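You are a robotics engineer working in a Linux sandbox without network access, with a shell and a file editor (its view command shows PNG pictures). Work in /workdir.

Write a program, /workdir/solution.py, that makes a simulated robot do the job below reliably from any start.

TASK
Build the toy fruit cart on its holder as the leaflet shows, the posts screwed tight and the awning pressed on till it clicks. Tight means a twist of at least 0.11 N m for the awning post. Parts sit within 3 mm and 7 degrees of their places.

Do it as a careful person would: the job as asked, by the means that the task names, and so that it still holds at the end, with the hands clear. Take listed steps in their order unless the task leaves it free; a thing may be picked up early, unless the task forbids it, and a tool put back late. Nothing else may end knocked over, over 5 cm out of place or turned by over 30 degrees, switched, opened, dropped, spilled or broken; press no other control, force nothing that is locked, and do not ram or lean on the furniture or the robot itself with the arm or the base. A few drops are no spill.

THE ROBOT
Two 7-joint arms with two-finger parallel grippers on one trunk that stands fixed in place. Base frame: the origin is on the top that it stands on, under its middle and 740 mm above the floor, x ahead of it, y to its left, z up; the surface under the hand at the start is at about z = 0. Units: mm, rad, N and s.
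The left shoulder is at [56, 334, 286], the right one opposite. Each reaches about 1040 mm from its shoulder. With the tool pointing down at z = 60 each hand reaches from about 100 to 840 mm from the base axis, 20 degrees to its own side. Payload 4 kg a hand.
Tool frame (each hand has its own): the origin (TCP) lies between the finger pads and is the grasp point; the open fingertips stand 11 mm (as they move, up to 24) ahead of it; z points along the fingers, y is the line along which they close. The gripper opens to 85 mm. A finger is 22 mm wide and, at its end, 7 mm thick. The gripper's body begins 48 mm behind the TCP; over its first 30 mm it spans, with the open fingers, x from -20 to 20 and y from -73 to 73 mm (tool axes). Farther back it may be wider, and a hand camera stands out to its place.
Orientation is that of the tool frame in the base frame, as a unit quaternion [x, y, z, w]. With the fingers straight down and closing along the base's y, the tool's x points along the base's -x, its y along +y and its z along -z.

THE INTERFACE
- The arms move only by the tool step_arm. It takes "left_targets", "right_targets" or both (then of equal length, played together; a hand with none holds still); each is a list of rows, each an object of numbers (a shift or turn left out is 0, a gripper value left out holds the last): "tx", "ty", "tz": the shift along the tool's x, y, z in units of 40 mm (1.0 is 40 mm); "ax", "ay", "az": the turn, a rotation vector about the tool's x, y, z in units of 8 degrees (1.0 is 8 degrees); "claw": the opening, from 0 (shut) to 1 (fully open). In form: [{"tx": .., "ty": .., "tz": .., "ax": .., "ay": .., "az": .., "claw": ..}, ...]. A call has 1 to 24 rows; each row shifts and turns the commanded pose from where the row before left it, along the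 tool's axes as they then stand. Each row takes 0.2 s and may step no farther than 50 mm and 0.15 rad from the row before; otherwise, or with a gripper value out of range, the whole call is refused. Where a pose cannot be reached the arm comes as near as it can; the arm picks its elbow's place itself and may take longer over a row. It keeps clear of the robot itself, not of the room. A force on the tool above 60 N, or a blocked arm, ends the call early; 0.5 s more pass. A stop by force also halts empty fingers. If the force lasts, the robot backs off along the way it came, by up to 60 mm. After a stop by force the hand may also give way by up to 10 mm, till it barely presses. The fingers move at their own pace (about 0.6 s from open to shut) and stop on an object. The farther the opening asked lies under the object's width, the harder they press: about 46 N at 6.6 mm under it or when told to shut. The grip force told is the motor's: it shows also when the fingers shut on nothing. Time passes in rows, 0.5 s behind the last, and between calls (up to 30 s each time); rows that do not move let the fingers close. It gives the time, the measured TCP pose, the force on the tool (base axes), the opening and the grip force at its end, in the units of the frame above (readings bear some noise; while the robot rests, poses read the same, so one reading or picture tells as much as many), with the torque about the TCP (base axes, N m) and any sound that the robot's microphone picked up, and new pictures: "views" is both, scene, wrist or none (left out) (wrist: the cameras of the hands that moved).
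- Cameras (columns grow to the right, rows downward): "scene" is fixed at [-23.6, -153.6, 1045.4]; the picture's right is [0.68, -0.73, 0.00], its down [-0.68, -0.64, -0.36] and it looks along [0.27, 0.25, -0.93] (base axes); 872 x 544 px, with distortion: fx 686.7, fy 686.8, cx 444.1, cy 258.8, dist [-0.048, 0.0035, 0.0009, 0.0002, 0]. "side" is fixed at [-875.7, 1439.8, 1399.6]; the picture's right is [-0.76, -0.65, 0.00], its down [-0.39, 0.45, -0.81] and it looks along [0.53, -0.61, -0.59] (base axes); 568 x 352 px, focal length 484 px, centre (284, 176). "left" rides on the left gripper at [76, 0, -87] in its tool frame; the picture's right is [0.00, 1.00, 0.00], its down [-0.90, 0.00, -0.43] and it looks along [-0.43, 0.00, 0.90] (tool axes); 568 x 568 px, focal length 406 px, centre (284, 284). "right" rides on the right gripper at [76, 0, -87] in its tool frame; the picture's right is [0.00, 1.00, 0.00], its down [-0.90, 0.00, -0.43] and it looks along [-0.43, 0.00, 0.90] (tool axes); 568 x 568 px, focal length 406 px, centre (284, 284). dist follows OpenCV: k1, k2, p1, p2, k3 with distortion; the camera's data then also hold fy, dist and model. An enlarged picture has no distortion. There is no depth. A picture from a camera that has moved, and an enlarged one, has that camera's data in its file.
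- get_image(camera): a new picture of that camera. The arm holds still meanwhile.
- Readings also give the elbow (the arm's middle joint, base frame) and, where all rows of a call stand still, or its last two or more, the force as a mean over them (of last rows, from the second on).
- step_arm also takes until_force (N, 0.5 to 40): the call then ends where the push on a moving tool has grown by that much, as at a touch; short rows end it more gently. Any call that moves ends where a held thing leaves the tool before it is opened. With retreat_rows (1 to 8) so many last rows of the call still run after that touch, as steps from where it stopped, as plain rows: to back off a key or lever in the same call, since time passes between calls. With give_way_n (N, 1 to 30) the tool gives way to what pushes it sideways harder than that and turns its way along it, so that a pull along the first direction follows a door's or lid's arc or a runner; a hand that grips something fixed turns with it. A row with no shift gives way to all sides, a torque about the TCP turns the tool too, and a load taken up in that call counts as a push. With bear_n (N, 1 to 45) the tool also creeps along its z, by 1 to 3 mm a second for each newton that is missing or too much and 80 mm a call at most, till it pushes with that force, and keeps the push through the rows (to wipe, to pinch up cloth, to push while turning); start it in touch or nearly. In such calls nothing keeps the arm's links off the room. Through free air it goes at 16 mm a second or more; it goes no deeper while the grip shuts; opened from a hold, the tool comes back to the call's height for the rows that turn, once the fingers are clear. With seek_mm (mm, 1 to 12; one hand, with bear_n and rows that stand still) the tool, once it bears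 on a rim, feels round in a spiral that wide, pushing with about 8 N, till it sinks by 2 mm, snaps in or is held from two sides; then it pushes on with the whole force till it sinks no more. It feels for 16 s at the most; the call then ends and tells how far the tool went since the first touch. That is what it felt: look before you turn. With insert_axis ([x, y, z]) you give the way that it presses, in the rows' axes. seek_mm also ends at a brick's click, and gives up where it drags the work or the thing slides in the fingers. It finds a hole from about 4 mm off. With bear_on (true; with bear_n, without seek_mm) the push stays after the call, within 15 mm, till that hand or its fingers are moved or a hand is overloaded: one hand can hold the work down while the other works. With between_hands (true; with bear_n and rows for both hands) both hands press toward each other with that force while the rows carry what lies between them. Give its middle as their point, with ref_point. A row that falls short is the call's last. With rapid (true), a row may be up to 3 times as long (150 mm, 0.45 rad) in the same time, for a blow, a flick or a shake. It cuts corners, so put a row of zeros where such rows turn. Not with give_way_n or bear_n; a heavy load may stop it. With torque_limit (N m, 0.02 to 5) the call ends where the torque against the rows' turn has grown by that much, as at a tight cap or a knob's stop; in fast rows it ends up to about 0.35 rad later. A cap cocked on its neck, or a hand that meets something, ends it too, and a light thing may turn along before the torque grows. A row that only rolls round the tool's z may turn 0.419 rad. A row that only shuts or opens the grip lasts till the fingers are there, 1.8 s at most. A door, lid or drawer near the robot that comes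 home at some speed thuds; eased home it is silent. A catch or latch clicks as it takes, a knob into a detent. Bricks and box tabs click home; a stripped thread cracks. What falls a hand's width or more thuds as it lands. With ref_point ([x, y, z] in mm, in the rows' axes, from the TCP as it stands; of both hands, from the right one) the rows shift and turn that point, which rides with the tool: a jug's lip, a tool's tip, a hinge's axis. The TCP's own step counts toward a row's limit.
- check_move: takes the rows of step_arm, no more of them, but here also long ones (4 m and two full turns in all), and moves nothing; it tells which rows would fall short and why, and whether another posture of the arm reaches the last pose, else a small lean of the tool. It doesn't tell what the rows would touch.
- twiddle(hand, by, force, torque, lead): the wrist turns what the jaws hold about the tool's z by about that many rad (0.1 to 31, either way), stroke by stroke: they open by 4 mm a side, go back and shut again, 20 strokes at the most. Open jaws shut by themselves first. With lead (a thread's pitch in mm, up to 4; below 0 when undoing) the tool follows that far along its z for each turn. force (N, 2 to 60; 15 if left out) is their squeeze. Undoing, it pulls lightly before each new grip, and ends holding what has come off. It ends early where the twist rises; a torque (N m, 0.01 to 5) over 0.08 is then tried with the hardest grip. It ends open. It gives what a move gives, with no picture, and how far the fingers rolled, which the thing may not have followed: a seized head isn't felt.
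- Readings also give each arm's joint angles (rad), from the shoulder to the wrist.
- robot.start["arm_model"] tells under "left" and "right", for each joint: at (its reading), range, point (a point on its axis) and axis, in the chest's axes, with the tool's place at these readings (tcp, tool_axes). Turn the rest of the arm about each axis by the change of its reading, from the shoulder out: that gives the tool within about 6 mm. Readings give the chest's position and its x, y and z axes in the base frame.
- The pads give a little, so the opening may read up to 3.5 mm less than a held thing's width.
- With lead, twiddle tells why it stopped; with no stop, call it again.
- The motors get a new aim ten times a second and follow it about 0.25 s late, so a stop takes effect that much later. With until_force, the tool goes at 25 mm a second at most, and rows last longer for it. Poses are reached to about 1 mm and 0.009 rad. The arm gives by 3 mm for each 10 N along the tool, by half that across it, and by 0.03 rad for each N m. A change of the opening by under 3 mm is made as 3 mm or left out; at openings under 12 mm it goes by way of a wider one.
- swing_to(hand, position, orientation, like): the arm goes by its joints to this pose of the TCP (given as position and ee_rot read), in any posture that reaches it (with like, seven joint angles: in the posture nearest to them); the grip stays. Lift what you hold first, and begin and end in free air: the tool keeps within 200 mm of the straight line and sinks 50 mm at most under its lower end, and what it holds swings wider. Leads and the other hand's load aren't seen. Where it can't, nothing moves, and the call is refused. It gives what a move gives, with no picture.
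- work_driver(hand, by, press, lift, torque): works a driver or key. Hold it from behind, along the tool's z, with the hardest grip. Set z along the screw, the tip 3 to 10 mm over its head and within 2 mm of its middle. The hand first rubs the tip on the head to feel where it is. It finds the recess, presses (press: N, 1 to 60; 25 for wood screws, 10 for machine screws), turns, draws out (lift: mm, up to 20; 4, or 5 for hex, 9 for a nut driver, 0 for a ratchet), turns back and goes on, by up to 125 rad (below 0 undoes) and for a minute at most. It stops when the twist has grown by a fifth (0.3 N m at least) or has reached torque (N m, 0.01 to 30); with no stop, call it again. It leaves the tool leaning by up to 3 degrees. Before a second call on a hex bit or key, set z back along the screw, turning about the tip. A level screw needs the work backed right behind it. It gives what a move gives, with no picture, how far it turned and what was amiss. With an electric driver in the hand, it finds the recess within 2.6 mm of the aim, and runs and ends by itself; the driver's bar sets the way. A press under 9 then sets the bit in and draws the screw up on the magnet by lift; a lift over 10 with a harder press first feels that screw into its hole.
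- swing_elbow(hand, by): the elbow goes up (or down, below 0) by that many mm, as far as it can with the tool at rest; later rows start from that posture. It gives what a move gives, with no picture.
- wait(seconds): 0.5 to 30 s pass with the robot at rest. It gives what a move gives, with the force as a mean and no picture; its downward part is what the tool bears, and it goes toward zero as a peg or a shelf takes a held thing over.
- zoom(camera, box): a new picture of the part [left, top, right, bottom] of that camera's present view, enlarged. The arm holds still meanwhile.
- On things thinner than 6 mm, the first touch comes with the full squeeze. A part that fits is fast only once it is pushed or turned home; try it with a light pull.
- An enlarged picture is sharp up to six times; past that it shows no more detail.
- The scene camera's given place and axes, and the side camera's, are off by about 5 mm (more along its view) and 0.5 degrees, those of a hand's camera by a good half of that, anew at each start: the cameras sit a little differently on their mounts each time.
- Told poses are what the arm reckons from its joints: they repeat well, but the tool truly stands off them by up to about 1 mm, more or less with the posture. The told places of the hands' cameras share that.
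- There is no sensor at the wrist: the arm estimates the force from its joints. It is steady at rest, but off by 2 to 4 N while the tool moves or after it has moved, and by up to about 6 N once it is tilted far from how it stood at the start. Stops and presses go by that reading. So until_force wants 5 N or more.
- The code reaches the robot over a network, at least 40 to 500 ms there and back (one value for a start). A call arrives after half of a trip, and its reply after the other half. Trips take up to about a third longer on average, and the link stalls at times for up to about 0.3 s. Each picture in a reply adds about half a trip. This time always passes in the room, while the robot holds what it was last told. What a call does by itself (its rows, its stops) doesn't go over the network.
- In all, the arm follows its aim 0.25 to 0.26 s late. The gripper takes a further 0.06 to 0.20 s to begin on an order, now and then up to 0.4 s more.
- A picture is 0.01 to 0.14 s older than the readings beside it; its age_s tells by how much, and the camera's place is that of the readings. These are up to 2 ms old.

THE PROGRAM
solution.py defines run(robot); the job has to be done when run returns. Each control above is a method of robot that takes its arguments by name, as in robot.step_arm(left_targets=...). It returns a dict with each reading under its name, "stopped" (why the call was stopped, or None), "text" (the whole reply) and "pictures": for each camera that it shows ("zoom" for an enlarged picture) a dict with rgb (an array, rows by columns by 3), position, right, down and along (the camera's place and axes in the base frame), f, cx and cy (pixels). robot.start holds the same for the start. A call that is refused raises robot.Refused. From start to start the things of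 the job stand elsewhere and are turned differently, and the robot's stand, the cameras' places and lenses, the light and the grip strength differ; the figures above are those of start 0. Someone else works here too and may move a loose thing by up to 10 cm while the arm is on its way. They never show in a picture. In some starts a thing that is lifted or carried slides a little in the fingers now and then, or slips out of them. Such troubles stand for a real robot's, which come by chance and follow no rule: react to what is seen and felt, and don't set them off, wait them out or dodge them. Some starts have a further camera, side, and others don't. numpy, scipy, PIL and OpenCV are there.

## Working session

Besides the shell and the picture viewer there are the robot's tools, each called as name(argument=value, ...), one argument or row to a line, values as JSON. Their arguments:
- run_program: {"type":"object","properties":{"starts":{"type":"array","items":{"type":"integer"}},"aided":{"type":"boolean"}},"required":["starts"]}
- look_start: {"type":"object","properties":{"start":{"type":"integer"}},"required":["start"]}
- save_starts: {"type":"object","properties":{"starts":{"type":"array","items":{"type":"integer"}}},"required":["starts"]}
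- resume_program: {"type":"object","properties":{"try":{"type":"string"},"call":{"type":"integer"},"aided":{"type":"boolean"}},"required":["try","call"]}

Start 0 reads:
clock: 0.0
left_position: [387.1, 249.2, 300.1]
left_ee_rot: [0.0, 1.0, 0.0, 0.0]
left_contact_force: [0.0, 0.0, 0.0]
left_ft_torque: [0.0, 0.0, 0.0]
left_gripper_width: 85.2
left_gripper_force: 0.1
left_joint angles: [-0.836, 0.501, -1.581, 1.763, 0.508, 1.407, 2.306]
left_elbow: [183.0, 484.1, 658.0]
right_position: [440.9, -130.3, 271.1]
right_ee_rot: [0.0, 1.0, 0.0, 0.0]
right_contact_force: [0.0, 0.0, 0.0]
right_ft_torque: [0.0, 0.0, 0.0]
right_gripper_width: 85.2
right_gripper_force: 0.1
right_joint angles: [0.017, 0.4, -0.667, 1.569, 0.255, 1.262, 2.419]
right_elbow: [220.0, -334.1, 675.0]
chest position: [-0.1, -0.2, 285.7]
chest axes: [[1.0, 0.0, 0.0], [0.0, 1.0, 0.0], [0.0, 0.0, 1.0]]
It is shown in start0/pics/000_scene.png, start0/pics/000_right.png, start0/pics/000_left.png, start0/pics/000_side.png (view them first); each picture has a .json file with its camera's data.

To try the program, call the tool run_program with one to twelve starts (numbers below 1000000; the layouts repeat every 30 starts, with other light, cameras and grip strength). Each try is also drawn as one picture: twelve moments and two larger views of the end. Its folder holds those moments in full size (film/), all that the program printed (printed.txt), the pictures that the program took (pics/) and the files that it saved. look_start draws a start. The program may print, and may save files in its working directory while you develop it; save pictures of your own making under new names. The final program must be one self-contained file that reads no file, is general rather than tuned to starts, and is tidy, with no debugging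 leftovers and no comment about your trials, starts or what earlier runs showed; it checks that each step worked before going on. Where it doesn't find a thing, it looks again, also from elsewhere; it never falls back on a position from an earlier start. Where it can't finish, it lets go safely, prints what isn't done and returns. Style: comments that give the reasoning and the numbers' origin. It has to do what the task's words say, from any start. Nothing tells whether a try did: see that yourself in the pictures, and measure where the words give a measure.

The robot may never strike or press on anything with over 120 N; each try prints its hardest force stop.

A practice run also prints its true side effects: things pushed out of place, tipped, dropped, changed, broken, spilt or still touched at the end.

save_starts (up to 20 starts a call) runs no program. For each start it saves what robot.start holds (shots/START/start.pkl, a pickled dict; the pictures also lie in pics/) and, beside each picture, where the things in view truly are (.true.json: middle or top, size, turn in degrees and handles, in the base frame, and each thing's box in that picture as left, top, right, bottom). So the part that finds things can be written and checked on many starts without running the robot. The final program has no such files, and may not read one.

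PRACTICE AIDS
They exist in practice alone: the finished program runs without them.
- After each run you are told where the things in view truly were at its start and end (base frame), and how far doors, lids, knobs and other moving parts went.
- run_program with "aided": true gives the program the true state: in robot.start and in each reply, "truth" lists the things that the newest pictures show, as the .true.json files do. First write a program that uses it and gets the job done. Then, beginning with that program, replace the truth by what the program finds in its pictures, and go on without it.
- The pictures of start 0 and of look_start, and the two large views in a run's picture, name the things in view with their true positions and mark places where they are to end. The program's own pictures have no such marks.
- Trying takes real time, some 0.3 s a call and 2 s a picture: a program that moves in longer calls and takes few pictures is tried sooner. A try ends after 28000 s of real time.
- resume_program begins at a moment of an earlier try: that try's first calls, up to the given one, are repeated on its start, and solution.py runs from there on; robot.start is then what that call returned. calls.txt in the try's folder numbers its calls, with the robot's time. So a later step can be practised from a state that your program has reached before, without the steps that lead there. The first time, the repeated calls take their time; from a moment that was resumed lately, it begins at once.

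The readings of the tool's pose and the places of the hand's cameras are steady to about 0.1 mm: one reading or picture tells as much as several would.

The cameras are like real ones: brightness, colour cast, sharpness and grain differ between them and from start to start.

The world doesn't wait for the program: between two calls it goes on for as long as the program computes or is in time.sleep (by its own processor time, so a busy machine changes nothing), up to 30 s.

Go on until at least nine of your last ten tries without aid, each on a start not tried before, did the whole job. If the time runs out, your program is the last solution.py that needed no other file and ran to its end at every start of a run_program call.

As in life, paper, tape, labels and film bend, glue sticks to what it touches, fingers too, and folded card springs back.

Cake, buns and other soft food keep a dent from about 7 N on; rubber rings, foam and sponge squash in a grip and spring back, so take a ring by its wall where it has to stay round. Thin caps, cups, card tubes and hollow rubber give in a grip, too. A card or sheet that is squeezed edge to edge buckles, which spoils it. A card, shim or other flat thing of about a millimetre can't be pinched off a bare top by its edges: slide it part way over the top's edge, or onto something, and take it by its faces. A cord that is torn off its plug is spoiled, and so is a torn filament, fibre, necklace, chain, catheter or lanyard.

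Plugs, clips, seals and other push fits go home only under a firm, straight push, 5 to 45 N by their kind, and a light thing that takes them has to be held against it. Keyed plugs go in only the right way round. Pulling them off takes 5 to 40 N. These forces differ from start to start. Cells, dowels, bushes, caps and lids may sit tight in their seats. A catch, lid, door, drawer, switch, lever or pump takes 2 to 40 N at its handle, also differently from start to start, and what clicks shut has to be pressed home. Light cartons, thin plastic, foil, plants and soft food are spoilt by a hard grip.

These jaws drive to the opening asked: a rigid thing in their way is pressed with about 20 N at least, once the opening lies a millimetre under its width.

```bash
cd /workdir; ls -laR . | head -50; cat start0/pics/*.json | head -150; nproc; free -g; python3 -V
```

```text
.:
total 16
drwxr-xr-x  4 agent agent 4096 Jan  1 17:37 .
drwxr-xr-x 22 root  root  4096 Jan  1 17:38 ..
drwxr-xr-x  2 agent agent 4096 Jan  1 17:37 pics
drwxr-xr-x  3 agent agent 4096 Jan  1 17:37 start0

./pics:
total 8
drwxr-xr-x 2 agent agent 4096 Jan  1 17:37 .
drwxr-xr-x 4 agent agent 4096 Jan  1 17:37 ..

./start0:
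total 12
drwxr-xr-x 3 agent agent 4096 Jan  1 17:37 .
drwxr-xr-x 4 agent agent 4096 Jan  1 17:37 ..
drwxr-xr-x 2 agent agent 4096 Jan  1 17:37 pics

./start0/pics:
total 1888
drwxr-xr-x 2 agent agent   4096 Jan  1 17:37 .
drwxr-xr-x 3 agent agent   4096 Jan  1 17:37 ..
-rw-r--r-- 1 agent agent    190 Jan  1  1970 000_left.json
-rw-r--r-- 1 agent agent 469679 Jan  1  1970 000_left.png
-rw-r--r-- 1 agent agent    189 Jan  1  1970 000_right.json
-rw-r--r-- 1 agent agent 386607 Jan  1  1970 000_right.png
-rw-r--r-- 1 agent agent    273 Jan  1  1970 000_scene.json
-rw-r--r-- 1 agent agent 707943 Jan  1  1970 000_scene.png
-rw-r--r-- 1 agent agent    198 Jan  1  1970 000_side.json
-rw-r--r-- 1 agent agent 337331 Jan  1  1970 000_side.png
{"position": [310.4, 248.8, 387.4], "right": [0.0004, 1.0, -0.0005], "down": [0.9029, -0.0002, 0.43], "along": [0.43, -0.0006, -0.9029], "f": 405.7, "cx": 284.0, "cy": 284.0, "age_s": 0.108}{"position": [364.8, -131.4, 356.5], "right": [0.0004, 1.0, 0.0001], "down": [0.903, -0.0005, 0.4297], "along": [0.4297, -0.0, -0.903], "f": 405.7, "cx": 284.0, "cy": 284.0, "age_s": 0.107}{"position": [-23.6, -153.6, 1045.4], "right": [0.6818, -0.7315, 0.0], "down": [-0.6818, -0.6355, -0.3624], "along": [0.2651, 0.2471, -0.932], "f": 686.7, "cx": 444.1, "cy": 258.8, "fy": 686.8, "dist": [-0.048, 0.0035, 0.0009, 0.0002, 0], "model": "radial", "age_s": 0.097}{"position": [-875.7, 1439.8, 1399.6], "right": [-0.7582, -0.652, 0.0], "down": [-0.3865, 0.4494, -0.8054], "along": [0.5251, -0.6106, -0.5928], "f": 483.6, "cx": 284.0, "cy": 176.0, "age_s": 0.117}2
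               total        used        free      shared  buff/cache   available
Mem:               3           0           3           0           0           3
Swap:              0           0           0
Python 3.13.15
```

View /workdir/start0/pics/000_scene.png

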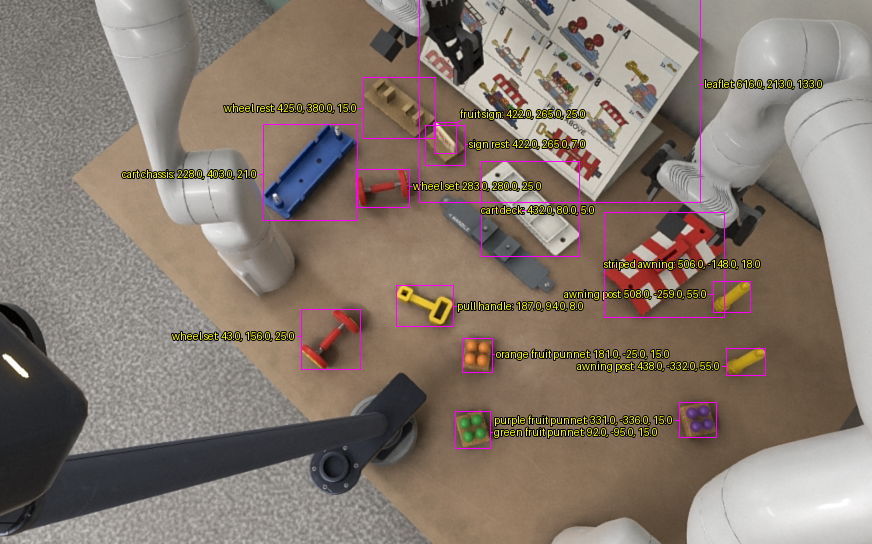

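View /workdir/start0/pics/000_right.png

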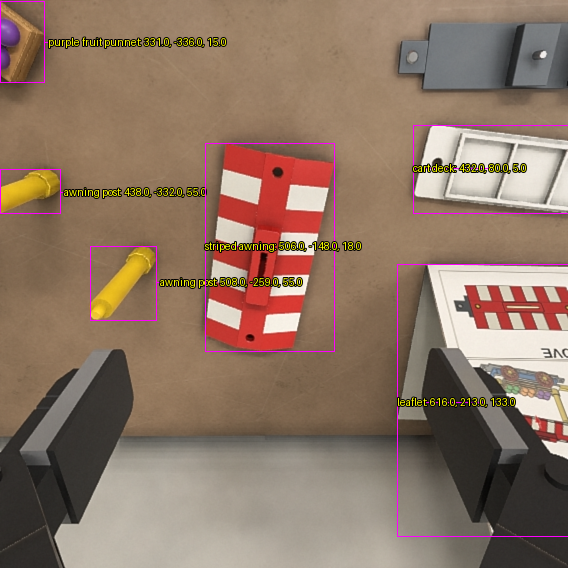

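View /workdir/start0/pics/000_left.png

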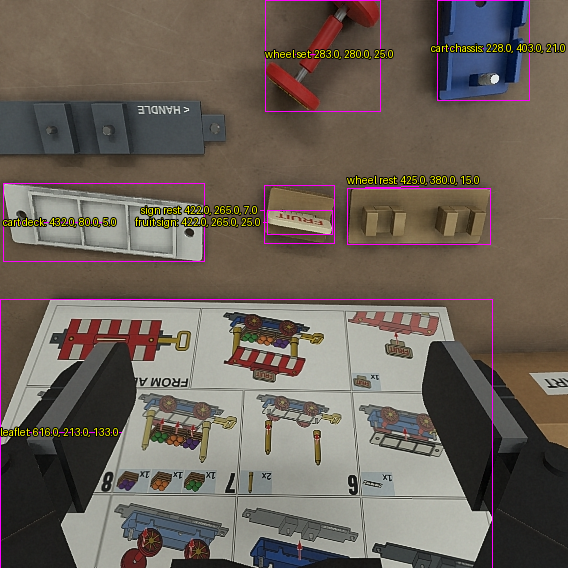

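View /workdir/start0/pics/000_side.png

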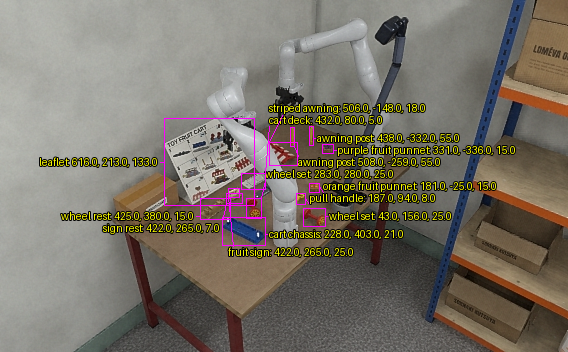

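save_starts(
  starts=[0,1,2,3,4,5,6,7,8,9,10,11,12,13,14,15,16,17,18,19],
)

```text
shots/0: start.pkl, pics/000_scene.true.json, pics/000_right.true.json, pics/000_left.true.json, pics/000_side.true.json
shots/1: start.pkl, pics/000_scene.true.json, pics/000_right.true.json, pics/000_left.true.json, pics/000_side.true.json
shots/2: start.pkl, pics/000_scene.true.json, pics/000_right.true.json, pics/000_left.true.json, pics/000_side.true.json
shots/3: start.pkl, pics/000_scene.true.json, pics/000_right.true.json, pics/000_left.true.json, pics/000_side.true.json
shots/4: start.pkl, pics/000_scene.true.json, pics/000_right.true.json, pics/000_left.true.json, pics/000_side.true.json
shots/5: start.pkl, pics/000_scene.true.json, pics/000_right.true.json, pics/000_left.true.json, pics/000_side.true.json
shots/6: start.pkl, pics/000_scene.true.json, pics/000_right.true.json, pics/000_left.true.json, pics/000_side.true.json
shots/7: start.pkl, pics/000_scene.true.json, pics/000_right.true.json, pics/000_left.true.json, pics/000_side.true.json
shots/8: start.pkl, pics/000_scene.true.json, pics/000_right.true.json, pics/000_left.true.json, pics/000_side.true.json
shots/9: start.pkl, pics/000_scene.true.json, pics/000_right.true.json, pics/000_left.true.json, pics/000_side.true.json
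shots/10: start.pkl, pics/000_scene.true.json, pics/000_right.true.json, pics/000_left.true.json, pics/000_side.true.json
shots/11: start.pkl, pics/000_scene.true.json, pics/000_right.true.json, pics/000_left.true.json, pics/000_side.true.json
shots/12: start.pkl, pics/000_scene.true.json, pics/000_right.true.json, pics/000_left.true.json, pics/000_side.true.json
shots/13: start.pkl, pics/000_scene.true.json, pics/000_right.true.json, pics/000_left.true.json, pics/000_side.true.json
shots/14: start.pkl, pics/000_scene.true.json, pics/000_right.true.json, pics/000_left.true.json, pics/000_side.true.json
shots/15: start.pkl, pics/000_scene.true.json, pics/000_right.true.json, pics/000_left.true.json, pics/000_side.true.json
shots/16: start.pkl, pics/000_scene.true.json, pics/000_right.true.json, pics/000_left.true.json, pics/000_side.true.json
shots/17: start.pkl, pics/000_scene.true.json, pics/000_right.true.json, pics/000_left.true.json, pics/000_side.true.json
shots/18: start.pkl, pics/000_scene.true.json, pics/000_right.true.json, pics/000_left.true.json, pics/000_side.true.json
shots/19: start.pkl, pics/000_scene.true.json, pics/000_right.true.json, pics/000_left.true.json, pics/000_side.true.json
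```

save_starts(
  starts=[20,21,22,23,24,25,26,27,28,29],
)

```text
shots/20: start.pkl, pics/000_scene.true.json, pics/000_right.true.json, pics/000_left.true.json, pics/000_side.true.json
shots/21: start.pkl, pics/000_scene.true.json, pics/000_right.true.json, pics/000_left.true.json, pics/000_side.true.json
shots/22: start.pkl, pics/000_scene.true.json, pics/000_right.true.json, pics/000_left.true.json, pics/000_side.true.json
shots/23: start.pkl, pics/000_scene.true.json, pics/000_right.true.json, pics/000_left.true.json, pics/000_side.true.json
shots/24: start.pkl, pics/000_scene.true.json, pics/000_right.true.json, pics/000_left.true.json, pics/000_side.true.json
shots/25: start.pkl, pics/000_scene.true.json, pics/000_right.true.json, pics/000_left.true.json, pics/000_side.true.json
shots/26: start.pkl, pics/000_scene.true.json, pics/000_right.true.json, pics/000_left.true.json, pics/000_side.true.json
shots/27: start.pkl, pics/000_scene.true.json, pics/000_right.true.json, pics/000_left.true.json, pics/000_side.true.json
shots/28: start.pkl, pics/000_scene.true.json, pics/000_right.true.json, pics/000_left.true.json, pics/000_side.true.json
shots/29: start.pkl, pics/000_scene.true.json, pics/000_right.true.json, pics/000_left.true.json, pics/000_side.true.json
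```

```bash
cd /workdir; ls shots/0 shots/0/pics; cat shots/0/pics/000_scene.true.json; echo; python3 -c "
import pickle
d=pickle.load(open('shots/0/start.pkl','rb'))
for k,v in d.items():
    if k=='pictures':
        for c,p in v.items(): print(c,{a:(b if a!='rgb' else b.shape) for a,b in p.items()})
    else: print(k,repr(v))
"; pip list 2>/dev/null
```

```text
shots/0:
pics
start.pkl

shots/0/pics:
000_left.json
000_left.png
000_left.true.json
000_right.json
000_right.png
000_right.true.json
000_scene.json
000_scene.png
000_scene.true.json
000_side.json
000_side.png
000_side.true.json
{"time_s": 0.0, "things": [{"name": "cart chassis", "centre": [228.0, 403.0, 21.0], "size": [186.0, 58.0, 41.0], "yaw": -174.0, "tilt": 0, "foot_top_z": [0.0, 41.0], "box": [263, 124, 357, 220]}, {"name": "wheel set", "centre": [283.0, 280.0, 25.0], "size": [49.0, 82.0, 49.0], "yaw": 54.0, "tilt": 0, "foot_top_z": [0.0, 49.0], "box": [356, 169, 409, 207]}, {"name": "wheel set", "centre": [43.0, 156.0, 25.0], "size": [49.0, 82.0, 49.0], "yaw": 93.0, "tilt": 0, "foot_top_z": [0.0, 49.0], "box": [301, 309, 360, 369]}, {"name": "pull handle", "centre": [187.0, 94.0, 8.0], "size": [88.0, 43.0, 16.0], "yaw": 107.0, "tilt": 0, "foot_top_z": [0.0, 16.0], "box": [396, 285, 453, 326]}, {"name": "cart deck", "centre": [432.0, 80.0, 5.0], "size": [186.0, 58.0, 10.0], "yaw": -96.0, "tilt": 0, "foot_top_z": [0.0, 10.0], "box": [481, 161, 579, 256]}, {"name": "purple fruit punnet", "centre": [331.0, -336.0, 15.0], "size": [40.0, 44.0, 30.0], "yaw": -38.0, "tilt": 0, "foot_top_z": [0.0, 30.0], "box": [679, 402, 716, 437]}, {"name": "orange fruit punnet", "centre": [181.0, -25.0, 15.0], "size": [40.0, 44.0, 30.0], "yaw": -55.0, "tilt": 0, "foot_top_z": [0.0, 30.0], "box": [462, 338, 492, 372]}, {"name":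 "green fruit punnet", "centre": [92.0, -95.0, 15.0], "size": [40.0, 44.0, 30.0], "yaw": -32.0, "tilt": 0, "foot_top_z": [0.0, 30.0], "box": [455, 411, 490, 448]}, {"name": "fruit sign", "centre": [422.0, 265.0, 25.0], "size": [58.0, 5.0, 42.0], "yaw": -101.0, "tilt": 0, "foot_top_z": [4.0, 46.0], "box": [434, 122, 456, 153]}, {"name": "awning post", "centre": [508.0, -259.0, 55.0], "size": [22.0, 22.0, 110.0], "yaw": -105.0, "tilt": 0, "foot_top_z": [0.0, 110.0], "box": [713, 281, 750, 312]}, {"name": "awning post", "centre": [438.0, -332.0, 55.0], "size": [22.0, 22.0, 110.0], "yaw": -93.0, "tilt": 0, "foot_top_z": [0.0, 110.0], "box": [726, 348, 765, 375]}, {"name": "striped awning", "centre": [506.0, -148.0, 18.0], "size": [186.0, 90.0, 35.0], "yaw": -10.0, "tilt": 0, "foot_top_z": [0.0, 35.0], "box": [604, 212, 724, 317]}, {"name": "sign rest", "centre": [422.0, 265.0, 7.0], "size": [60.0, 44.0, 14.0], "yaw": -101.0, "tilt": 0, "foot_top_z": [0.0, 14.0], "box": [425, 125, 465, 165]}, {"name": "leaflet", "centre": [616.0, 213.0, 133.0], "size": [420.0, 193.0, 265.0], "yaw": -91.0, "tilt": 0, "foot_top_z": [0.0, 265.0], "box": [419, -34, 700, 202]}, {"name": "wheel rest", "centre": [425.0, 380.0, 15.0], "size": [130.0, 54.0, 30.0], "yaw": -90.0, "tilt": 0, "foot_top_z": [0.0, 30.0], "box": [363, 77, 435, 138]}]}
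stopped None
text 'clock: 0.0\nleft_position: [387.1, 249.2, 300.1]\nleft_ee_rot: [0.0, 1.0, 0.0, 0.0]\nleft_contact_force: [0.0, 0.0, 0.0]\nleft_ft_torque: [0.0, 0.0, 0.0]\nleft_gripper_width: 85.2\nleft_gripper_force: 0.1\nleft_joint angles: [-0.836, 0.501, -1.581, 1.763, 0.508, 1.407, 2.306]\nleft_elbow: [183.0, 484.1, 658.0]\nright_position: [440.9, -130.3, 271.1]\nright_ee_rot: [0.0, 1.0, 0.0, 0.0]\nright_contact_force: [0.0, 0.0, 0.0]\nright_ft_torque: [0.0, 0.0, 0.0]\nright_gripper_width: 85.2\nright_gripper_force: 0.1\nright_joint angles: [0.017, 0.4, -0.667, 1.569, 0.255, 1.262, 2.419]\nright_elbow: [220.0, -334.1, 675.0]\nchest position: [-0.1, -0.2, 285.7]\nchest axes: [[1.0, 0.0, 0.0], [0.0, 1.0, 0.0], [0.0, 0.0, 1.0]]'
clock 0.0
left_position [387.1, 249.2, 300.1]
left_ee_rot [0.0, 1.0, 0.0, 0.0]
left_contact_force [0.0, 0.0, 0.0]
left_ft_torque [0.0, 0.0, 0.0]
left_gripper_width 85.2
left_gripper_force 0.1
left_joint angles [-0.836, 0.501, -1.581, 1.763, 0.508, 1.407, 2.306]
left_elbow [183.0, 484.1, 658.0]
right_position [440.9, -130.3, 271.1]
right_ee_rot [0.0, 1.0, 0.0, 0.0]
right_contact_force [0.0, 0.0, 0.0]
right_ft_torque [0.0, 0.0, 0.0]
right_gripper_width 85.2
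right_gripper_force 0.1
right_joint angles [0.017, 0.4, -0.667, 1.569, 0.255, 1.262, 2.419]
right_elbow [220.0, -334.1, 675.0]
chest position [-0.1, -0.2, 285.7]
chest axes [[1.0, 0.0, 0.0], [0.0, 1.0, 0.0], [0.0, 0.0, 1.0]]
scene {'position': array([ -23.6, -153.6, 1045.4]), 'right': array([ 0.6818, -0.7315,  0.    ]), 'down': array([-0.6818, -0.6355, -0.3624]), 'along': array([ 0.2651,  0.2471, -0.932 ]), 'f': 686.7, 'cx': 444.1, 'cy': 258.8, 'fy': 686.8, 'dist': array([-0.048 ,  0.0035,  0.0009,  0.0002,  0.    ]), 'model': 'radial', 'age_s': 0.097, 'rgb': (544, 872, 3)}
right {'position': array([ 364.8, -131.4,  356.5]), 'right': array([4.e-04, 1.e+00, 1.e-04]), 'down': array([ 9.030e-01, -5.000e-04,  4.297e-01]), 'along': array([ 0.4297, -0.    , -0.903 ]), 'f': 405.7, 'cx': 284.0, 'cy': 284.0, 'age_s': 0.107, 'rgb': (568, 568, 3)}
left {'position': array([310.4, 248.8, 387.4]), 'right': array([ 4.e-04,  1.e+00, -5.e-04]), 'down': array([ 9.029e-01, -2.000e-04,  4.300e-01]), 'along': array([ 4.300e-01, -6.000e-04, -9.029e-01]), 'f': 405.7, 'cx': 284.0, 'cy': 284.0, 'age_s': 0.108, 'rgb': (568, 568, 3)}
side {'position': array([-875.7, 1439.8, 1399.6]), 'right': array([-0.7582, -0.652 ,  0.    ]), 'down': array([-0.3865,  0.4494, -0.8054]), 'along': array([ 0.5251, -0.6106, -0.5928]), 'f': 483.6, 'cx': 284.0, 'cy': 176.0, 'age_s': 0.117, 'rgb': (352, 568, 3)}
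arm_model {'left': {'at': [-0.83671, 0.50143, -1.58109, 1.76313, 0.50876, 1.40674, 2.30488], 'range': [[-3.05433, 3.05433], [-2.19911, 2.19911], [-3.05433, 3.05433], [0.03491, 2.53073], [-3.05433, 3.05433], [-2.04204, 2.04204], [-3.05433, 3.05433]], 'point': [[60.0, 330.0, -128.3], [56.0, 333.6, 0.0], [119.0, 413.0, 184.5], [183.0, 483.9, 372.1], [317.0, 327.2, 341.2], [386.9, 249.5, 324.0], [386.8, 249.3, 156.5]], 'axis': [[0.0, 0.0, -1.0], [-0.7425, 0.6699, 0.0], [0.322, 0.3569, 0.8769], [0.595, 0.6442, -0.4806], [0.6613, -0.7323, -0.1628], [0.7422, 0.6702, -0.0001], [0.0003, -0.0004, -1.0]], 'slides': [False, False, False, False, False, False, False], 'tcp': [386.9, 249.3, 14.5], 'tool_axes': [[-1.0, -0.0005, -0.0003], [-0.0005, 1.0, -0.0004], [0.0003, -0.0004, -1.0]]}, 'right': {'at': [0.01745, 0.4002, -0.66619, 1.5687, 0.25534, 1.26135, 2.4185], 'range': [[-3.05433, 3.05433], [-2.19911, 2.19911], [-3.05433, 3.05433], [0.03491, 2.53073], [-3.05433, 3.05433], [-2.04204, 2.04204], [-3.05433, 3.05433]], 'point': [[60.0, -330.0, -128.3], [60.1, -335.4, 0.0], [142.2, -340.3, 193.8], [220.4, -334.0, 389.1], [365.5, -197.6, 327.2], [441.0, -130.7, 294.9], [440.9, -130.5, 127.5]], 'axis': [[0.0, 0.0, 1.0], [-0.0174, 0.9998, 0.0], [-0.3895, -0.0068, -0.921], [-0.5828, 0.7761, 0.2408], [-0.714, -0.6305, 0.3044], [-0.6619, 0.7496, 0.0002], [0.0, -0.0002, 1.0]], 'slides': [False, False, False, False, False, False, False], 'tcp': [440.9, -130.5, -14.6], 'tool_axes': [[-1.0, -0.0003, 0.0], [-0.0003, 1.0, 0.0002], [0.0, 0.0002, -1.0]]}}
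```

```bash
cd /workdir; cat > montage.py <<'E'
import sys,cv2,numpy as np
def montage(files,out,cols=3,scale=1.0,labels=None):
    ims=[cv2.imread(f) if isinstance(f,str) else f for f in files]
    ims=[cv2.resize(i,None,fx=scale,fy=scale,interpolation=cv2.INTER_AREA if scale<1 else cv2.INTER_CUBIC) for i in ims]
    h=max(i.shape[0] for i in ims);w=max(i.shape[1] for i in ims)
    rows=(len(ims)+cols-1)//cols
    M=np.zeros((rows*h,cols*w,3),np.uint8)
    for k,i in enumerate(ims):
        r,c=divmod(k,cols)
        M[r*h:r*h+i.shape[0],c*w:c*w+i.shape[1]]=i
        if labels: cv2.putText(M,str(labels[k]),(c*w+4,r*h+18),0,0.6,(0,255,255),2)
    cv2.imwrite(out,M)
if __name__=='__main__':
    montage(sys.argv[4:],sys.argv[1],int(sys.argv[2]),float(sys.argv[3]),[f.split('/')[-1][:-4] for f in sys.argv[4:]])
E
mkdir -p v; python3 -c "
from montage import *
for j in range(0,30,6):
    montage([f'shots/{i}/pics/000_scene.png' for i in range(j,j+6)],f'v/sc{j}.png',2,1.0,list(range(j,j+6)))
"
python3 -c "
import json
for s in range(30):
    T={}
    for c in ['scene','left','right','side']:
        try: d=json.load(open(f'shots/{s}/pics/000_{c}.true.json'))
        except: continue
        for t in d['things']: T[(t['name'],tuple(t['centre']))]=t
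    if s<4:
        print(s)
        for k,t in sorted(T.items()): print('  ',t['name'],t['centre'],t['size'],t['yaw'],t['tilt'],t['foot_top_z'], {a:b for a,b in t.items() if a not in ('name','centre','size','yaw','tilt','foot_top_z','box')})
"
```

```text
0
   awning post [438.0, -332.0, 55.0] [22.0, 22.0, 110.0] -93.0 0 [0.0, 110.0] {}
   awning post [508.0, -259.0, 55.0] [22.0, 22.0, 110.0] -105.0 0 [0.0, 110.0] {}
   cart chassis [228.0, 403.0, 21.0] [186.0, 58.0, 41.0] -174.0 0 [0.0, 41.0] {}
   cart deck [432.0, 80.0, 5.0] [186.0, 58.0, 10.0] -96.0 0 [0.0, 10.0] {}
   fruit sign [422.0, 265.0, 25.0] [58.0, 5.0, 42.0] -101.0 0 [4.0, 46.0] {}
   green fruit punnet [92.0, -95.0, 15.0] [40.0, 44.0, 30.0] -32.0 0 [0.0, 30.0] {}
   leaflet [616.0, 213.0, 133.0] [420.0, 193.0, 265.0] -91.0 0 [0.0, 265.0] {}
   orange fruit punnet [181.0, -25.0, 15.0] [40.0, 44.0, 30.0] -55.0 0 [0.0, 30.0] {}
   pull handle [187.0, 94.0, 8.0] [88.0, 43.0, 16.0] 107.0 0 [0.0, 16.0] {}
   purple fruit punnet [331.0, -336.0, 15.0] [40.0, 44.0, 30.0] -38.0 0 [0.0, 30.0] {}
   sign rest [422.0, 265.0, 7.0] [60.0, 44.0, 14.0] -101.0 0 [0.0, 14.0] {}
   striped awning [506.0, -148.0, 18.0] [186.0, 90.0, 35.0] -10.0 0 [0.0, 35.0] {}
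   wheel rest [425.0, 380.0, 15.0] [130.0, 54.0, 30.0] -90.0 0 [0.0, 30.0] {}
   wheel set [43.0, 156.0, 25.0] [49.0, 82.0, 49.0] 93.0 0 [0.0, 49.0] {}
   wheel set [283.0, 280.0, 25.0] [49.0, 82.0, 49.0] 54.0 0 [0.0, 49.0] {}
1
   awning post [241.0, -338.0, 55.0] [22.0, 22.0, 110.0] -95.0 0 [0.0, 110.0] {}
   awning post [281.0, -389.0, 55.0] [22.0, 22.0, 110.0] -97.0 0 [0.0, 110.0] {}
   cart chassis [265.0, 375.0, 21.0] [186.0, 58.0, 41.0] 103.0 0 [0.0, 41.0] {}
   cart deck [393.0, -38.0, 5.0] [186.0, 58.0, 10.0] -93.0 0 [0.0, 10.0] {}
   fruit sign [408.0, 110.0, 25.0] [58.0, 5.0, 42.0] -107.0 0 [4.0, 46.0] {}
   green fruit punnet [216.0, -250.0, 15.0] [40.0, 44.0, 30.0] -158.0 0 [0.0, 30.0] {}
   leaflet [569.0, 120.0, 133.0] [420.0, 193.0, 265.0] -90.0 0 [0.0, 265.0] {}
   orange fruit punnet [96.0, -175.0, 15.0] [40.0, 44.0, 30.0] 95.0 0 [0.0, 30.0] {}
   pull handle [128.0, 39.0, 8.0] [88.0, 43.0, 16.0] 121.0 0 [0.0, 16.0] {}
   purple fruit punnet [375.0, -198.0, 15.0] [40.0, 44.0, 30.0] -16.0 0 [0.0, 30.0] {}
   sign rest [408.0, 110.0, 7.0] [60.0, 44.0, 14.0] -107.0 0 [0.0, 14.0] {}
   striped awning [507.0, -316.0, 18.0] [186.0, 90.0, 35.0] -14.0 0 [0.0, 35.0] {}
   taped carton [600.0, 470.0, 55.0] [240.0, 130.0, 110.0] -88.0 0 [0.0, 110.0] {}
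   wheel rest [375.0, 280.0, 15.0] [130.0, 54.0, 30.0] -90.0 0 [0.0, 30.0] {}
   wheel set [266.0, 188.0, 25.0] [49.0, 82.0, 49.0] -133.0 0 [0.0, 49.0] {}
   wheel set [441.0, 437.0, 25.0] [49.0, 82.0, 49.0] -47.0 0 [0.0, 49.0] {}
2
   awning post [307.0, -300.0, 55.0] [22.0, 22.0, 110.0] -94.0 0 [0.0, 110.0] {}
   awning post [374.0, -287.0, 55.0] [22.0, 22.0, 110.0] -62.0 0 [0.0, 110.0] {}
   cart chassis [207.0, 241.0, 21.0] [186.0, 58.0, 41.0] 76.0 0 [0.0, 41.0] {}
   cart deck [441.0, 9.0, 5.0] [186.0, 58.0, 10.0] -82.0 0 [0.0, 10.0] {}
   fruit sign [453.0, 189.0, 25.0] [58.0, 5.0, 42.0] -100.0 0 [4.0, 46.0] {}
   green fruit punnet [381.0, -412.0, 15.0] [40.0, 44.0, 30.0] -176.0 0 [0.0, 30.0] {}
   leaflet [615.0, 126.0, 133.0] [420.0, 193.0, 265.0] -89.0 0 [0.0, 265.0] {}
   orange fruit punnet [171.0, -1.0, 15.0] [40.0, 44.0, 30.0] 112.0 0 [0.0, 30.0] {}
   pull handle [251.0, -96.0, 8.0] [88.0, 43.0, 16.0] -160.0 0 [0.0, 16.0] {}
   purple fruit punnet [539.0, -305.0, 15.0] [40.0, 44.0, 30.0] -78.0 0 [0.0, 30.0] {}
   sign rest [453.0, 189.0, 7.0] [60.0, 44.0, 14.0] -100.0 0 [0.0, 14.0] {}
   striped awning [566.0, -177.0, 18.0] [186.0, 90.0, 35.0] -15.0 0 [0.0, 35.0] {}
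   wheel rest [425.0, 330.0, 15.0] [130.0, 54.0, 30.0] -90.0 0 [0.0, 30.0] {}
   wheel set [320.0, 361.0, 25.0] [49.0, 82.0, 49.0] -65.0 0 [0.0, 49.0] {}
   wheel set [335.0, 215.0, 25.0] [49.0, 82.0, 49.0] -50.0 0 [0.0, 49.0] {}
3
   awning post [360.0, -329.0, 55.0] [22.0, 22.0, 110.0] -70.0 0 [0.0, 110.0] {}
   awning post [433.0, -448.0, 55.0] [22.0, 22.0, 110.0] -103.0 0 [0.0, 110.0] {}
   cart chassis [307.0, 241.0, 21.0] [186.0, 58.0, 41.0] -88.0 0 [0.0, 41.0] {}
   cart deck [459.0, -172.0, 5.0] [186.0, 58.0, 10.0] -87.0 0 [0.0, 10.0] {}
   fruit sign [382.0, 153.0, 25.0] [58.0, 5.0, 42.0] -83.0 0 [4.0, 46.0] {}
   green fruit punnet [263.0, -373.0, 15.0] [40.0, 44.0, 30.0] 12.0 0 [0.0, 30.0] {}
   leaflet [618.0, 38.0, 133.0] [420.0, 193.0, 265.0] -91.0 0 [0.0, 265.0] {}
   orange fruit punnet [183.0, -236.0, 15.0] [40.0, 44.0, 30.0] -147.0 0 [0.0, 30.0] {}
   pull handle [243.0, 54.0, 8.0] [88.0, 43.0, 16.0] 83.0 0 [0.0, 16.0] {}
   purple fruit punnet [316.0, -492.0, 15.0] [40.0, 44.0, 30.0] 80.0 0 [0.0, 30.0] {}
   sign rest [382.0, 153.0, 7.0] [60.0, 44.0, 14.0] -83.0 0 [0.0, 14.0] {}
   striped awning [597.0, -377.0, 18.0] [186.0, 90.0, 35.0] -13.0 0 [0.0, 35.0] {}
   taped carton [650.0, 420.0, 55.0] [240.0, 130.0, 110.0] -88.0 0 [0.0, 110.0] {}
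   wheel rest [458.0, 213.0, 15.0] [130.0, 54.0, 30.0] -93.0 0 [0.0, 30.0] {}
   wheel set [420.0, 373.0, 25.0] [49.0, 82.0, 49.0] 105.0 0 [0.0, 49.0] {}
   wheel set [459.0, 248.0, 26.0] [49.0, 82.0, 49.0] -93.0 0 [1.0, 51.0] {}
```

View /workdir/v/sc0.png

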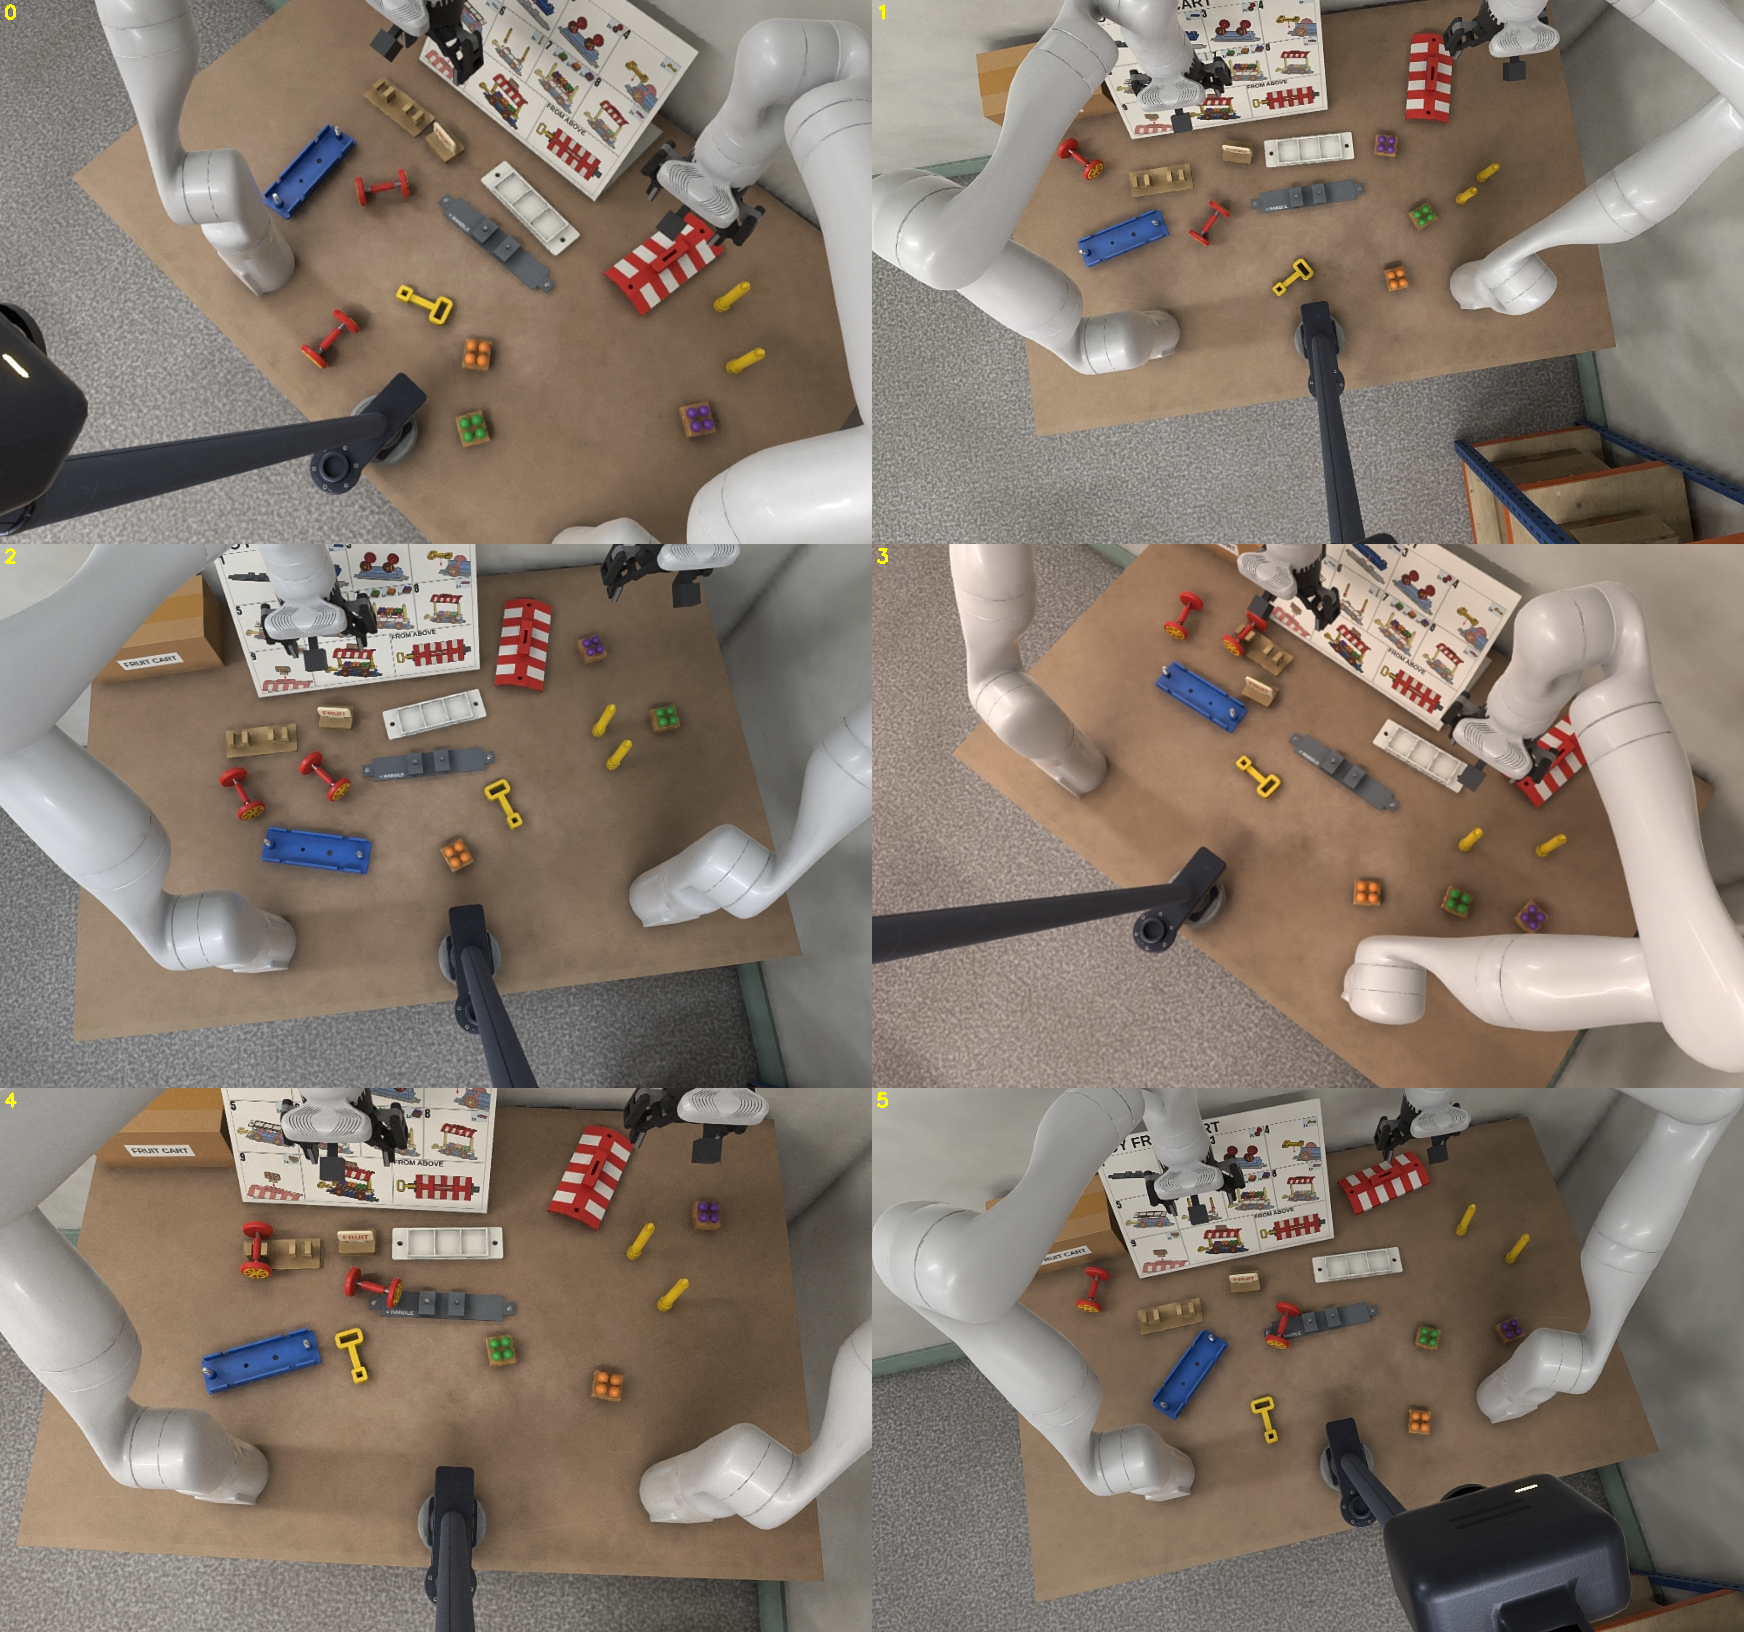

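```bash
cd /workdir; cat > rect.py <<'E'
import pickle,cv2,numpy as np
from montage import montage
def proj(p,P):
    d=P-p['position']; z=d@p['along']; x=d@p['right']/z; y=d@p['down']/z
    if 'dist' in p:
        k1,k2,p1,p2,k3=p['dist'][:5]; r2=x*x+y*y; g=1+k1*r2+k2*r2**2+k3*r2**3
        x,y=x*g+2*p1*x*y+p2*(r2+2*x*x), y*g+p1*(r2+2*y*y)+2*p2*x*y
    return np.stack([p['cx']+p['f']*x,p['cy']+p.get('fy',p['f'])*y],-1)
def top(p,z=10,s=1.0):
    X,Y=np.meshgrid(np.arange(750,-80,-s),np.arange(620,-620,-s),indexing='ij')
    uv=proj(p,np.stack([X,Y,0*X+z],-1)).astype(np.float32)
    return cv2.remap(p['rgb'][...,::-1].copy(),uv[...,0]-.5,uv[...,1]-.5,cv2.INTER_LINEAR)
if __name__=='__main__':
    ims=[top(pickle.load(open(f'shots/{s}/start.pkl','rb'))['pictures']['scene'],s=2) for s in range(30)]
    montage(ims[6:18],'v/t1.png',3,1.0,list(range(6,18)))
    montage(ims[18:30],'v/t2.png',3,1.0,list(range(18,30)))
E
python3 rect.py; python3 -c "
import pickle
for s in range(30):
    d=pickle.load(open(f'shots/{s}/start.pkl','rb'))
    p=d['pictures']
    print(s,d['left_position'],d['right_position'],d['chest position'],p['scene']['position'],p['scene']['f'],p['scene']['rgb'].shape[:2],p['left']['f'],p['left']['rgb'].shape[:2],'side' in p, d['arm_model']['left']['point'][0][:2], d['arm_model']['right']['point'][0][:2], d['left_ee_rot'])
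"
```

```text
0 [387.1, 249.2, 300.1] [440.9, -130.3, 271.1] [-0.1, -0.2, 285.7] [ -23.6 -153.6 1045.4] 686.7 (544, 872) 405.7 (568, 568) True [60.0, 330.0] [60.0, -330.0] [0.0, 1.0, 0.0, 0.0]
1 [435.5, 145.9, 300.6] [433.2, -328.9, 320.5] [-0.0, 0.2, 285.6] [  76.7   -1.5 1206.7] 581.7 (544, 872) 405.7 (568, 568) True [60.0, 330.0] [60.0, -330.0] [0.001, 1.0, -0.001, -0.001]
2 [432.8, 155.7, 288.9] [455.9, -296.2, 314.7] [0.1, 0.1, 285.7] [ -29.2   42.6 1030.8] 607.2 (544, 872) 405.7 (568, 568) True [60.0, 330.0] [60.0, -330.0] [0.0, 1.0, 0.0, 0.001]
3 [447.7, 104.2, 252.9] [375.1, -265.8, 330.9] [0.1, -0.1, 285.8] [  -2.2 -257.4 1121.4] 631.4 (544, 872) 405.7 (568, 568) True [60.0, 330.0] [60.0, -330.0] [0.0, 1.0, 0.0, 0.0]
4 [435.0, 148.7, 301.6] [477.1, -261.2, 302.1] [0.0, -0.1, 285.9] [ -29.7   11.  1056.5] 678.1 (544, 872) 405.7 (568, 568) True [60.0, 330.0] [60.0, -330.0] [0.0, 1.0, 0.0, 0.0]
5 [434.9, 149.2, 305.3] [492.3, -230.6, 248.1] [-0.0, 0.2, 285.8] [ -80.5   88.6 1136.7] 582.0 (544, 872) 405.7 (568, 568) True [60.0, 330.0] [60.0, -330.0] [0.0, 1.0, 0.0, 0.0]
6 [542.7, 21.2, 322.4] [475.6, -437.5, 329.6] [0.0, -0.1, 285.8] [  20.4   14.2 1222.8] 628.8 (544, 872) 405.7 (568, 568) True [60.0, 330.0] [60.0, -330.0] [-0.001, 1.0, 0.0, 0.0]
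7 [528.2, 459.9, 274.1] [375.0, -28.7, 270.2] [0.0, 0.2, 285.9] [  60.6  175.6 1214.9] 551.6 (544, 872) 405.7 (568, 568) True [60.0, 330.0] [60.0, -330.0] [-0.001, 1.0, 0.0, -0.001]
8 [499.9, 212.7, 244.8] [477.8, -258.8, 261.6] [0.2, -0.1, 285.7] [ -26.5  -79.7 1157.4] 602.5 (544, 872) 405.7 (568, 568) True [60.0, 330.0] [60.0, -330.0] [0.001, 1.0, -0.002, 0.002]
9 [463.0, 368.7, 301.5] [368.1, -79.6, 328.3] [0.0, -0.0, 285.7] [  56.1  -34.5 1096.3] 624.3 (544, 872) 405.7 (568, 568) True [60.0, 330.0] [60.0, -330.0] [-0.001, 1.0, 0.0, 0.001]
10 [418.9, 189.8, 296.3] [443.5, -121.0, 300.2] [0.0, -0.0, 285.7] [   2.6    3.6 1233.7] 608.4 (544, 872) 405.7 (568, 568) True [60.0, 330.0] [60.0, -330.0] [0.0, 1.0, 0.0, 0.0]
11 [440.9, 132.5, 336.0] [424.3, -178.4, 341.2] [-0.0, 0.1, 285.8] [-92.7   5.4 805.4] 412.4 (544, 872) 405.7 (568, 568) True [60.0, 330.0] [60.0, -330.0] [0.0, 1.0, 0.0, 0.0]
12 [454.7, 67.2, 252.1] [452.5, -301.3, 310.3] [0.1, -0.0, 285.7] [ 149.9  -73.2 1549.8] 725.0 (544, 872) 405.7 (568, 568) True [60.0, 330.0] [60.0, -330.0] [0.0, 1.0, 0.0, 0.0]
13 [542.7, 21.1, 302.0] [449.7, -304.2, 297.0] [-0.0, -0.1, 285.8] [ -70.4  101.7 1061.5] 474.5 (544, 872) 405.7 (568, 568) True [60.0, 330.0] [60.0, -330.0] [0.0, 1.0, 0.0, 0.0]
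14 [416.1, 195.2, 282.2] [437.2, -140.3, 330.1] [-0.1, 0.0, 285.9] [ -27.   104.9 1050.4] 491.2 (544, 872) 405.7 (568, 568) True [60.0, 330.0] [60.0, -330.0] [0.0, 1.0, 0.0, 0.0]
15 [406.6, 213.2, 282.0] [434.3, -153.0, 283.6] [0.1, 0.2, 285.8] [ 102.5  -60.8 1209.4] 615.1 (544, 872) 405.7 (568, 568) True [60.0, 330.0] [60.0, -330.0] [0.0, 1.0, 0.0, -0.001]
16 [441.5, 130.9, 319.0] [443.9, -313.8, 299.5] [-0.0, 0.2, 285.9] [ -31.4 -242.3 1062. ] 673.2 (544, 872) 405.7 (568, 568) True [60.0, 330.0] [60.0, -330.0] [0.0, 1.0, 0.0, 0.001]
17 [449.8, 95.1, 266.1] [377.6, -262.9, 349.9] [-0.0, 0.1, 285.7] [ -38.6  -65.1 1109.1] 645.1 (544, 872) 405.7 (568, 568) True [60.0, 330.0] [60.0, -330.0] [0.0, 1.0, 0.0, 0.0]
18 [542.3, 35.3, 352.1] [486.5, -315.2, 319.0] [-0.0, -0.0, 285.8] [   1.5 -279.7 1081.2] 629.2 (544, 872) 405.7 (568, 568) True [60.0, 330.0] [60.0, -330.0] [0.0, 1.0, 0.0, 0.0]
19 [502.4, 206.9, 243.4] [463.6, -283.6, 249.0] [0.0, -0.0, 285.8] [ -55.1  -44.8 1159.4] 725.0 (544, 872) 405.7 (568, 568) True [60.0, 330.0] [60.0, -330.0] [0.0, 1.0, 0.0, 0.0]
20 [438.6, 138.6, 315.3] [424.5, -175.4, 340.0] [0.0, 0.1, 285.8] [ 305.6 -223.  1533.9] 725.0 (544, 872) 405.7 (568, 568) True [60.0, 330.0] [60.0, -330.0] [-0.001, 1.0, 0.0, 0.0]
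21 [431.4, 159.0, 276.1] [526.2, -295.0, 265.0] [-0.0, 0.0, 285.8] [  17.4   -8.9 1136.4] 571.7 (544, 872) 405.7 (568, 568) True [60.0, 330.0] [60.0, -330.0] [0.001, 1.0, 0.0, 0.001]
22 [461.6, 287.3, 302.4] [436.2, -144.4, 253.1] [-0.1, -0.0, 285.9] [ -71.6 -239.9 1179.5] 643.5 (544, 872) 405.7 (568, 568) True [60.0, 330.0] [60.0, -330.0] [0.0, 1.0, 0.0, 0.0]
23 [438.8, 140.0, 328.9] [427.8, -169.5, 272.8] [0.0, -0.0, 285.8] [ 155.3  -57.2 1123.2] 695.2 (544, 872) 405.7 (568, 568) True [60.0, 330.0] [60.0, -330.0] [-0.001, 1.0, 0.0, 0.001]
24 [437.2, 139.3, 310.2] [420.3, -186.9, 322.0] [0.1, 0.1, 285.7] [ 301.4  314.5 1493.4] 675.6 (544, 872) 405.7 (568, 568) True [60.0, 330.0] [60.0, -330.0] [0.001, 1.0, -0.001, -0.001]
25 [414.7, 197.2, 315.2] [438.7, -138.0, 270.8] [-0.2, 0.0, 285.8] [  79.7   36.7 1221.4] 607.1 (544, 872) 405.7 (568, 568) True [60.0, 330.0] [60.0, -330.0] [0.0, 1.0, 0.0, 0.0]
26 [374.7, -34.8, 350.2] [380.6, -388.5, 323.6] [0.0, -0.2, 285.8] [   8.7 -278.2 1492.9] 725.0 (544, 872) 405.7 (568, 568) True [60.0, 330.0] [60.0, -330.0] [0.0, 1.0, 0.0, 0.0]
27 [478.6, 258.5, 321.5] [493.9, -226.9, 303.8] [-0.0, -0.0, 285.7] [ -84.5 -115.  1075.8] 565.0 (544, 872) 405.7 (568, 568) True [60.0, 330.0] [60.0, -330.0] [-0.001, 1.0, 0.001, 0.001]
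28 [425.3, 175.2, 322.0] [436.0, -145.8, 342.6] [0.0, 0.0, 286.0] [-91.   -1.  806.9] 409.7 (544, 872) 405.7 (568, 568) True [60.0, 330.0] [60.0, -330.0] [0.0, 1.0, 0.0, -0.001]
29 [428.4, 167.1, 289.1] [462.4, -285.5, 244.3] [0.1, -0.1, 285.7] [ -11.4  -61.  1092.5] 620.2 (544, 872) 405.7 (568, 568) True [60.0, 330.0] [60.0, -330.0] [0.0, 1.0, 0.0, 0.0]
```

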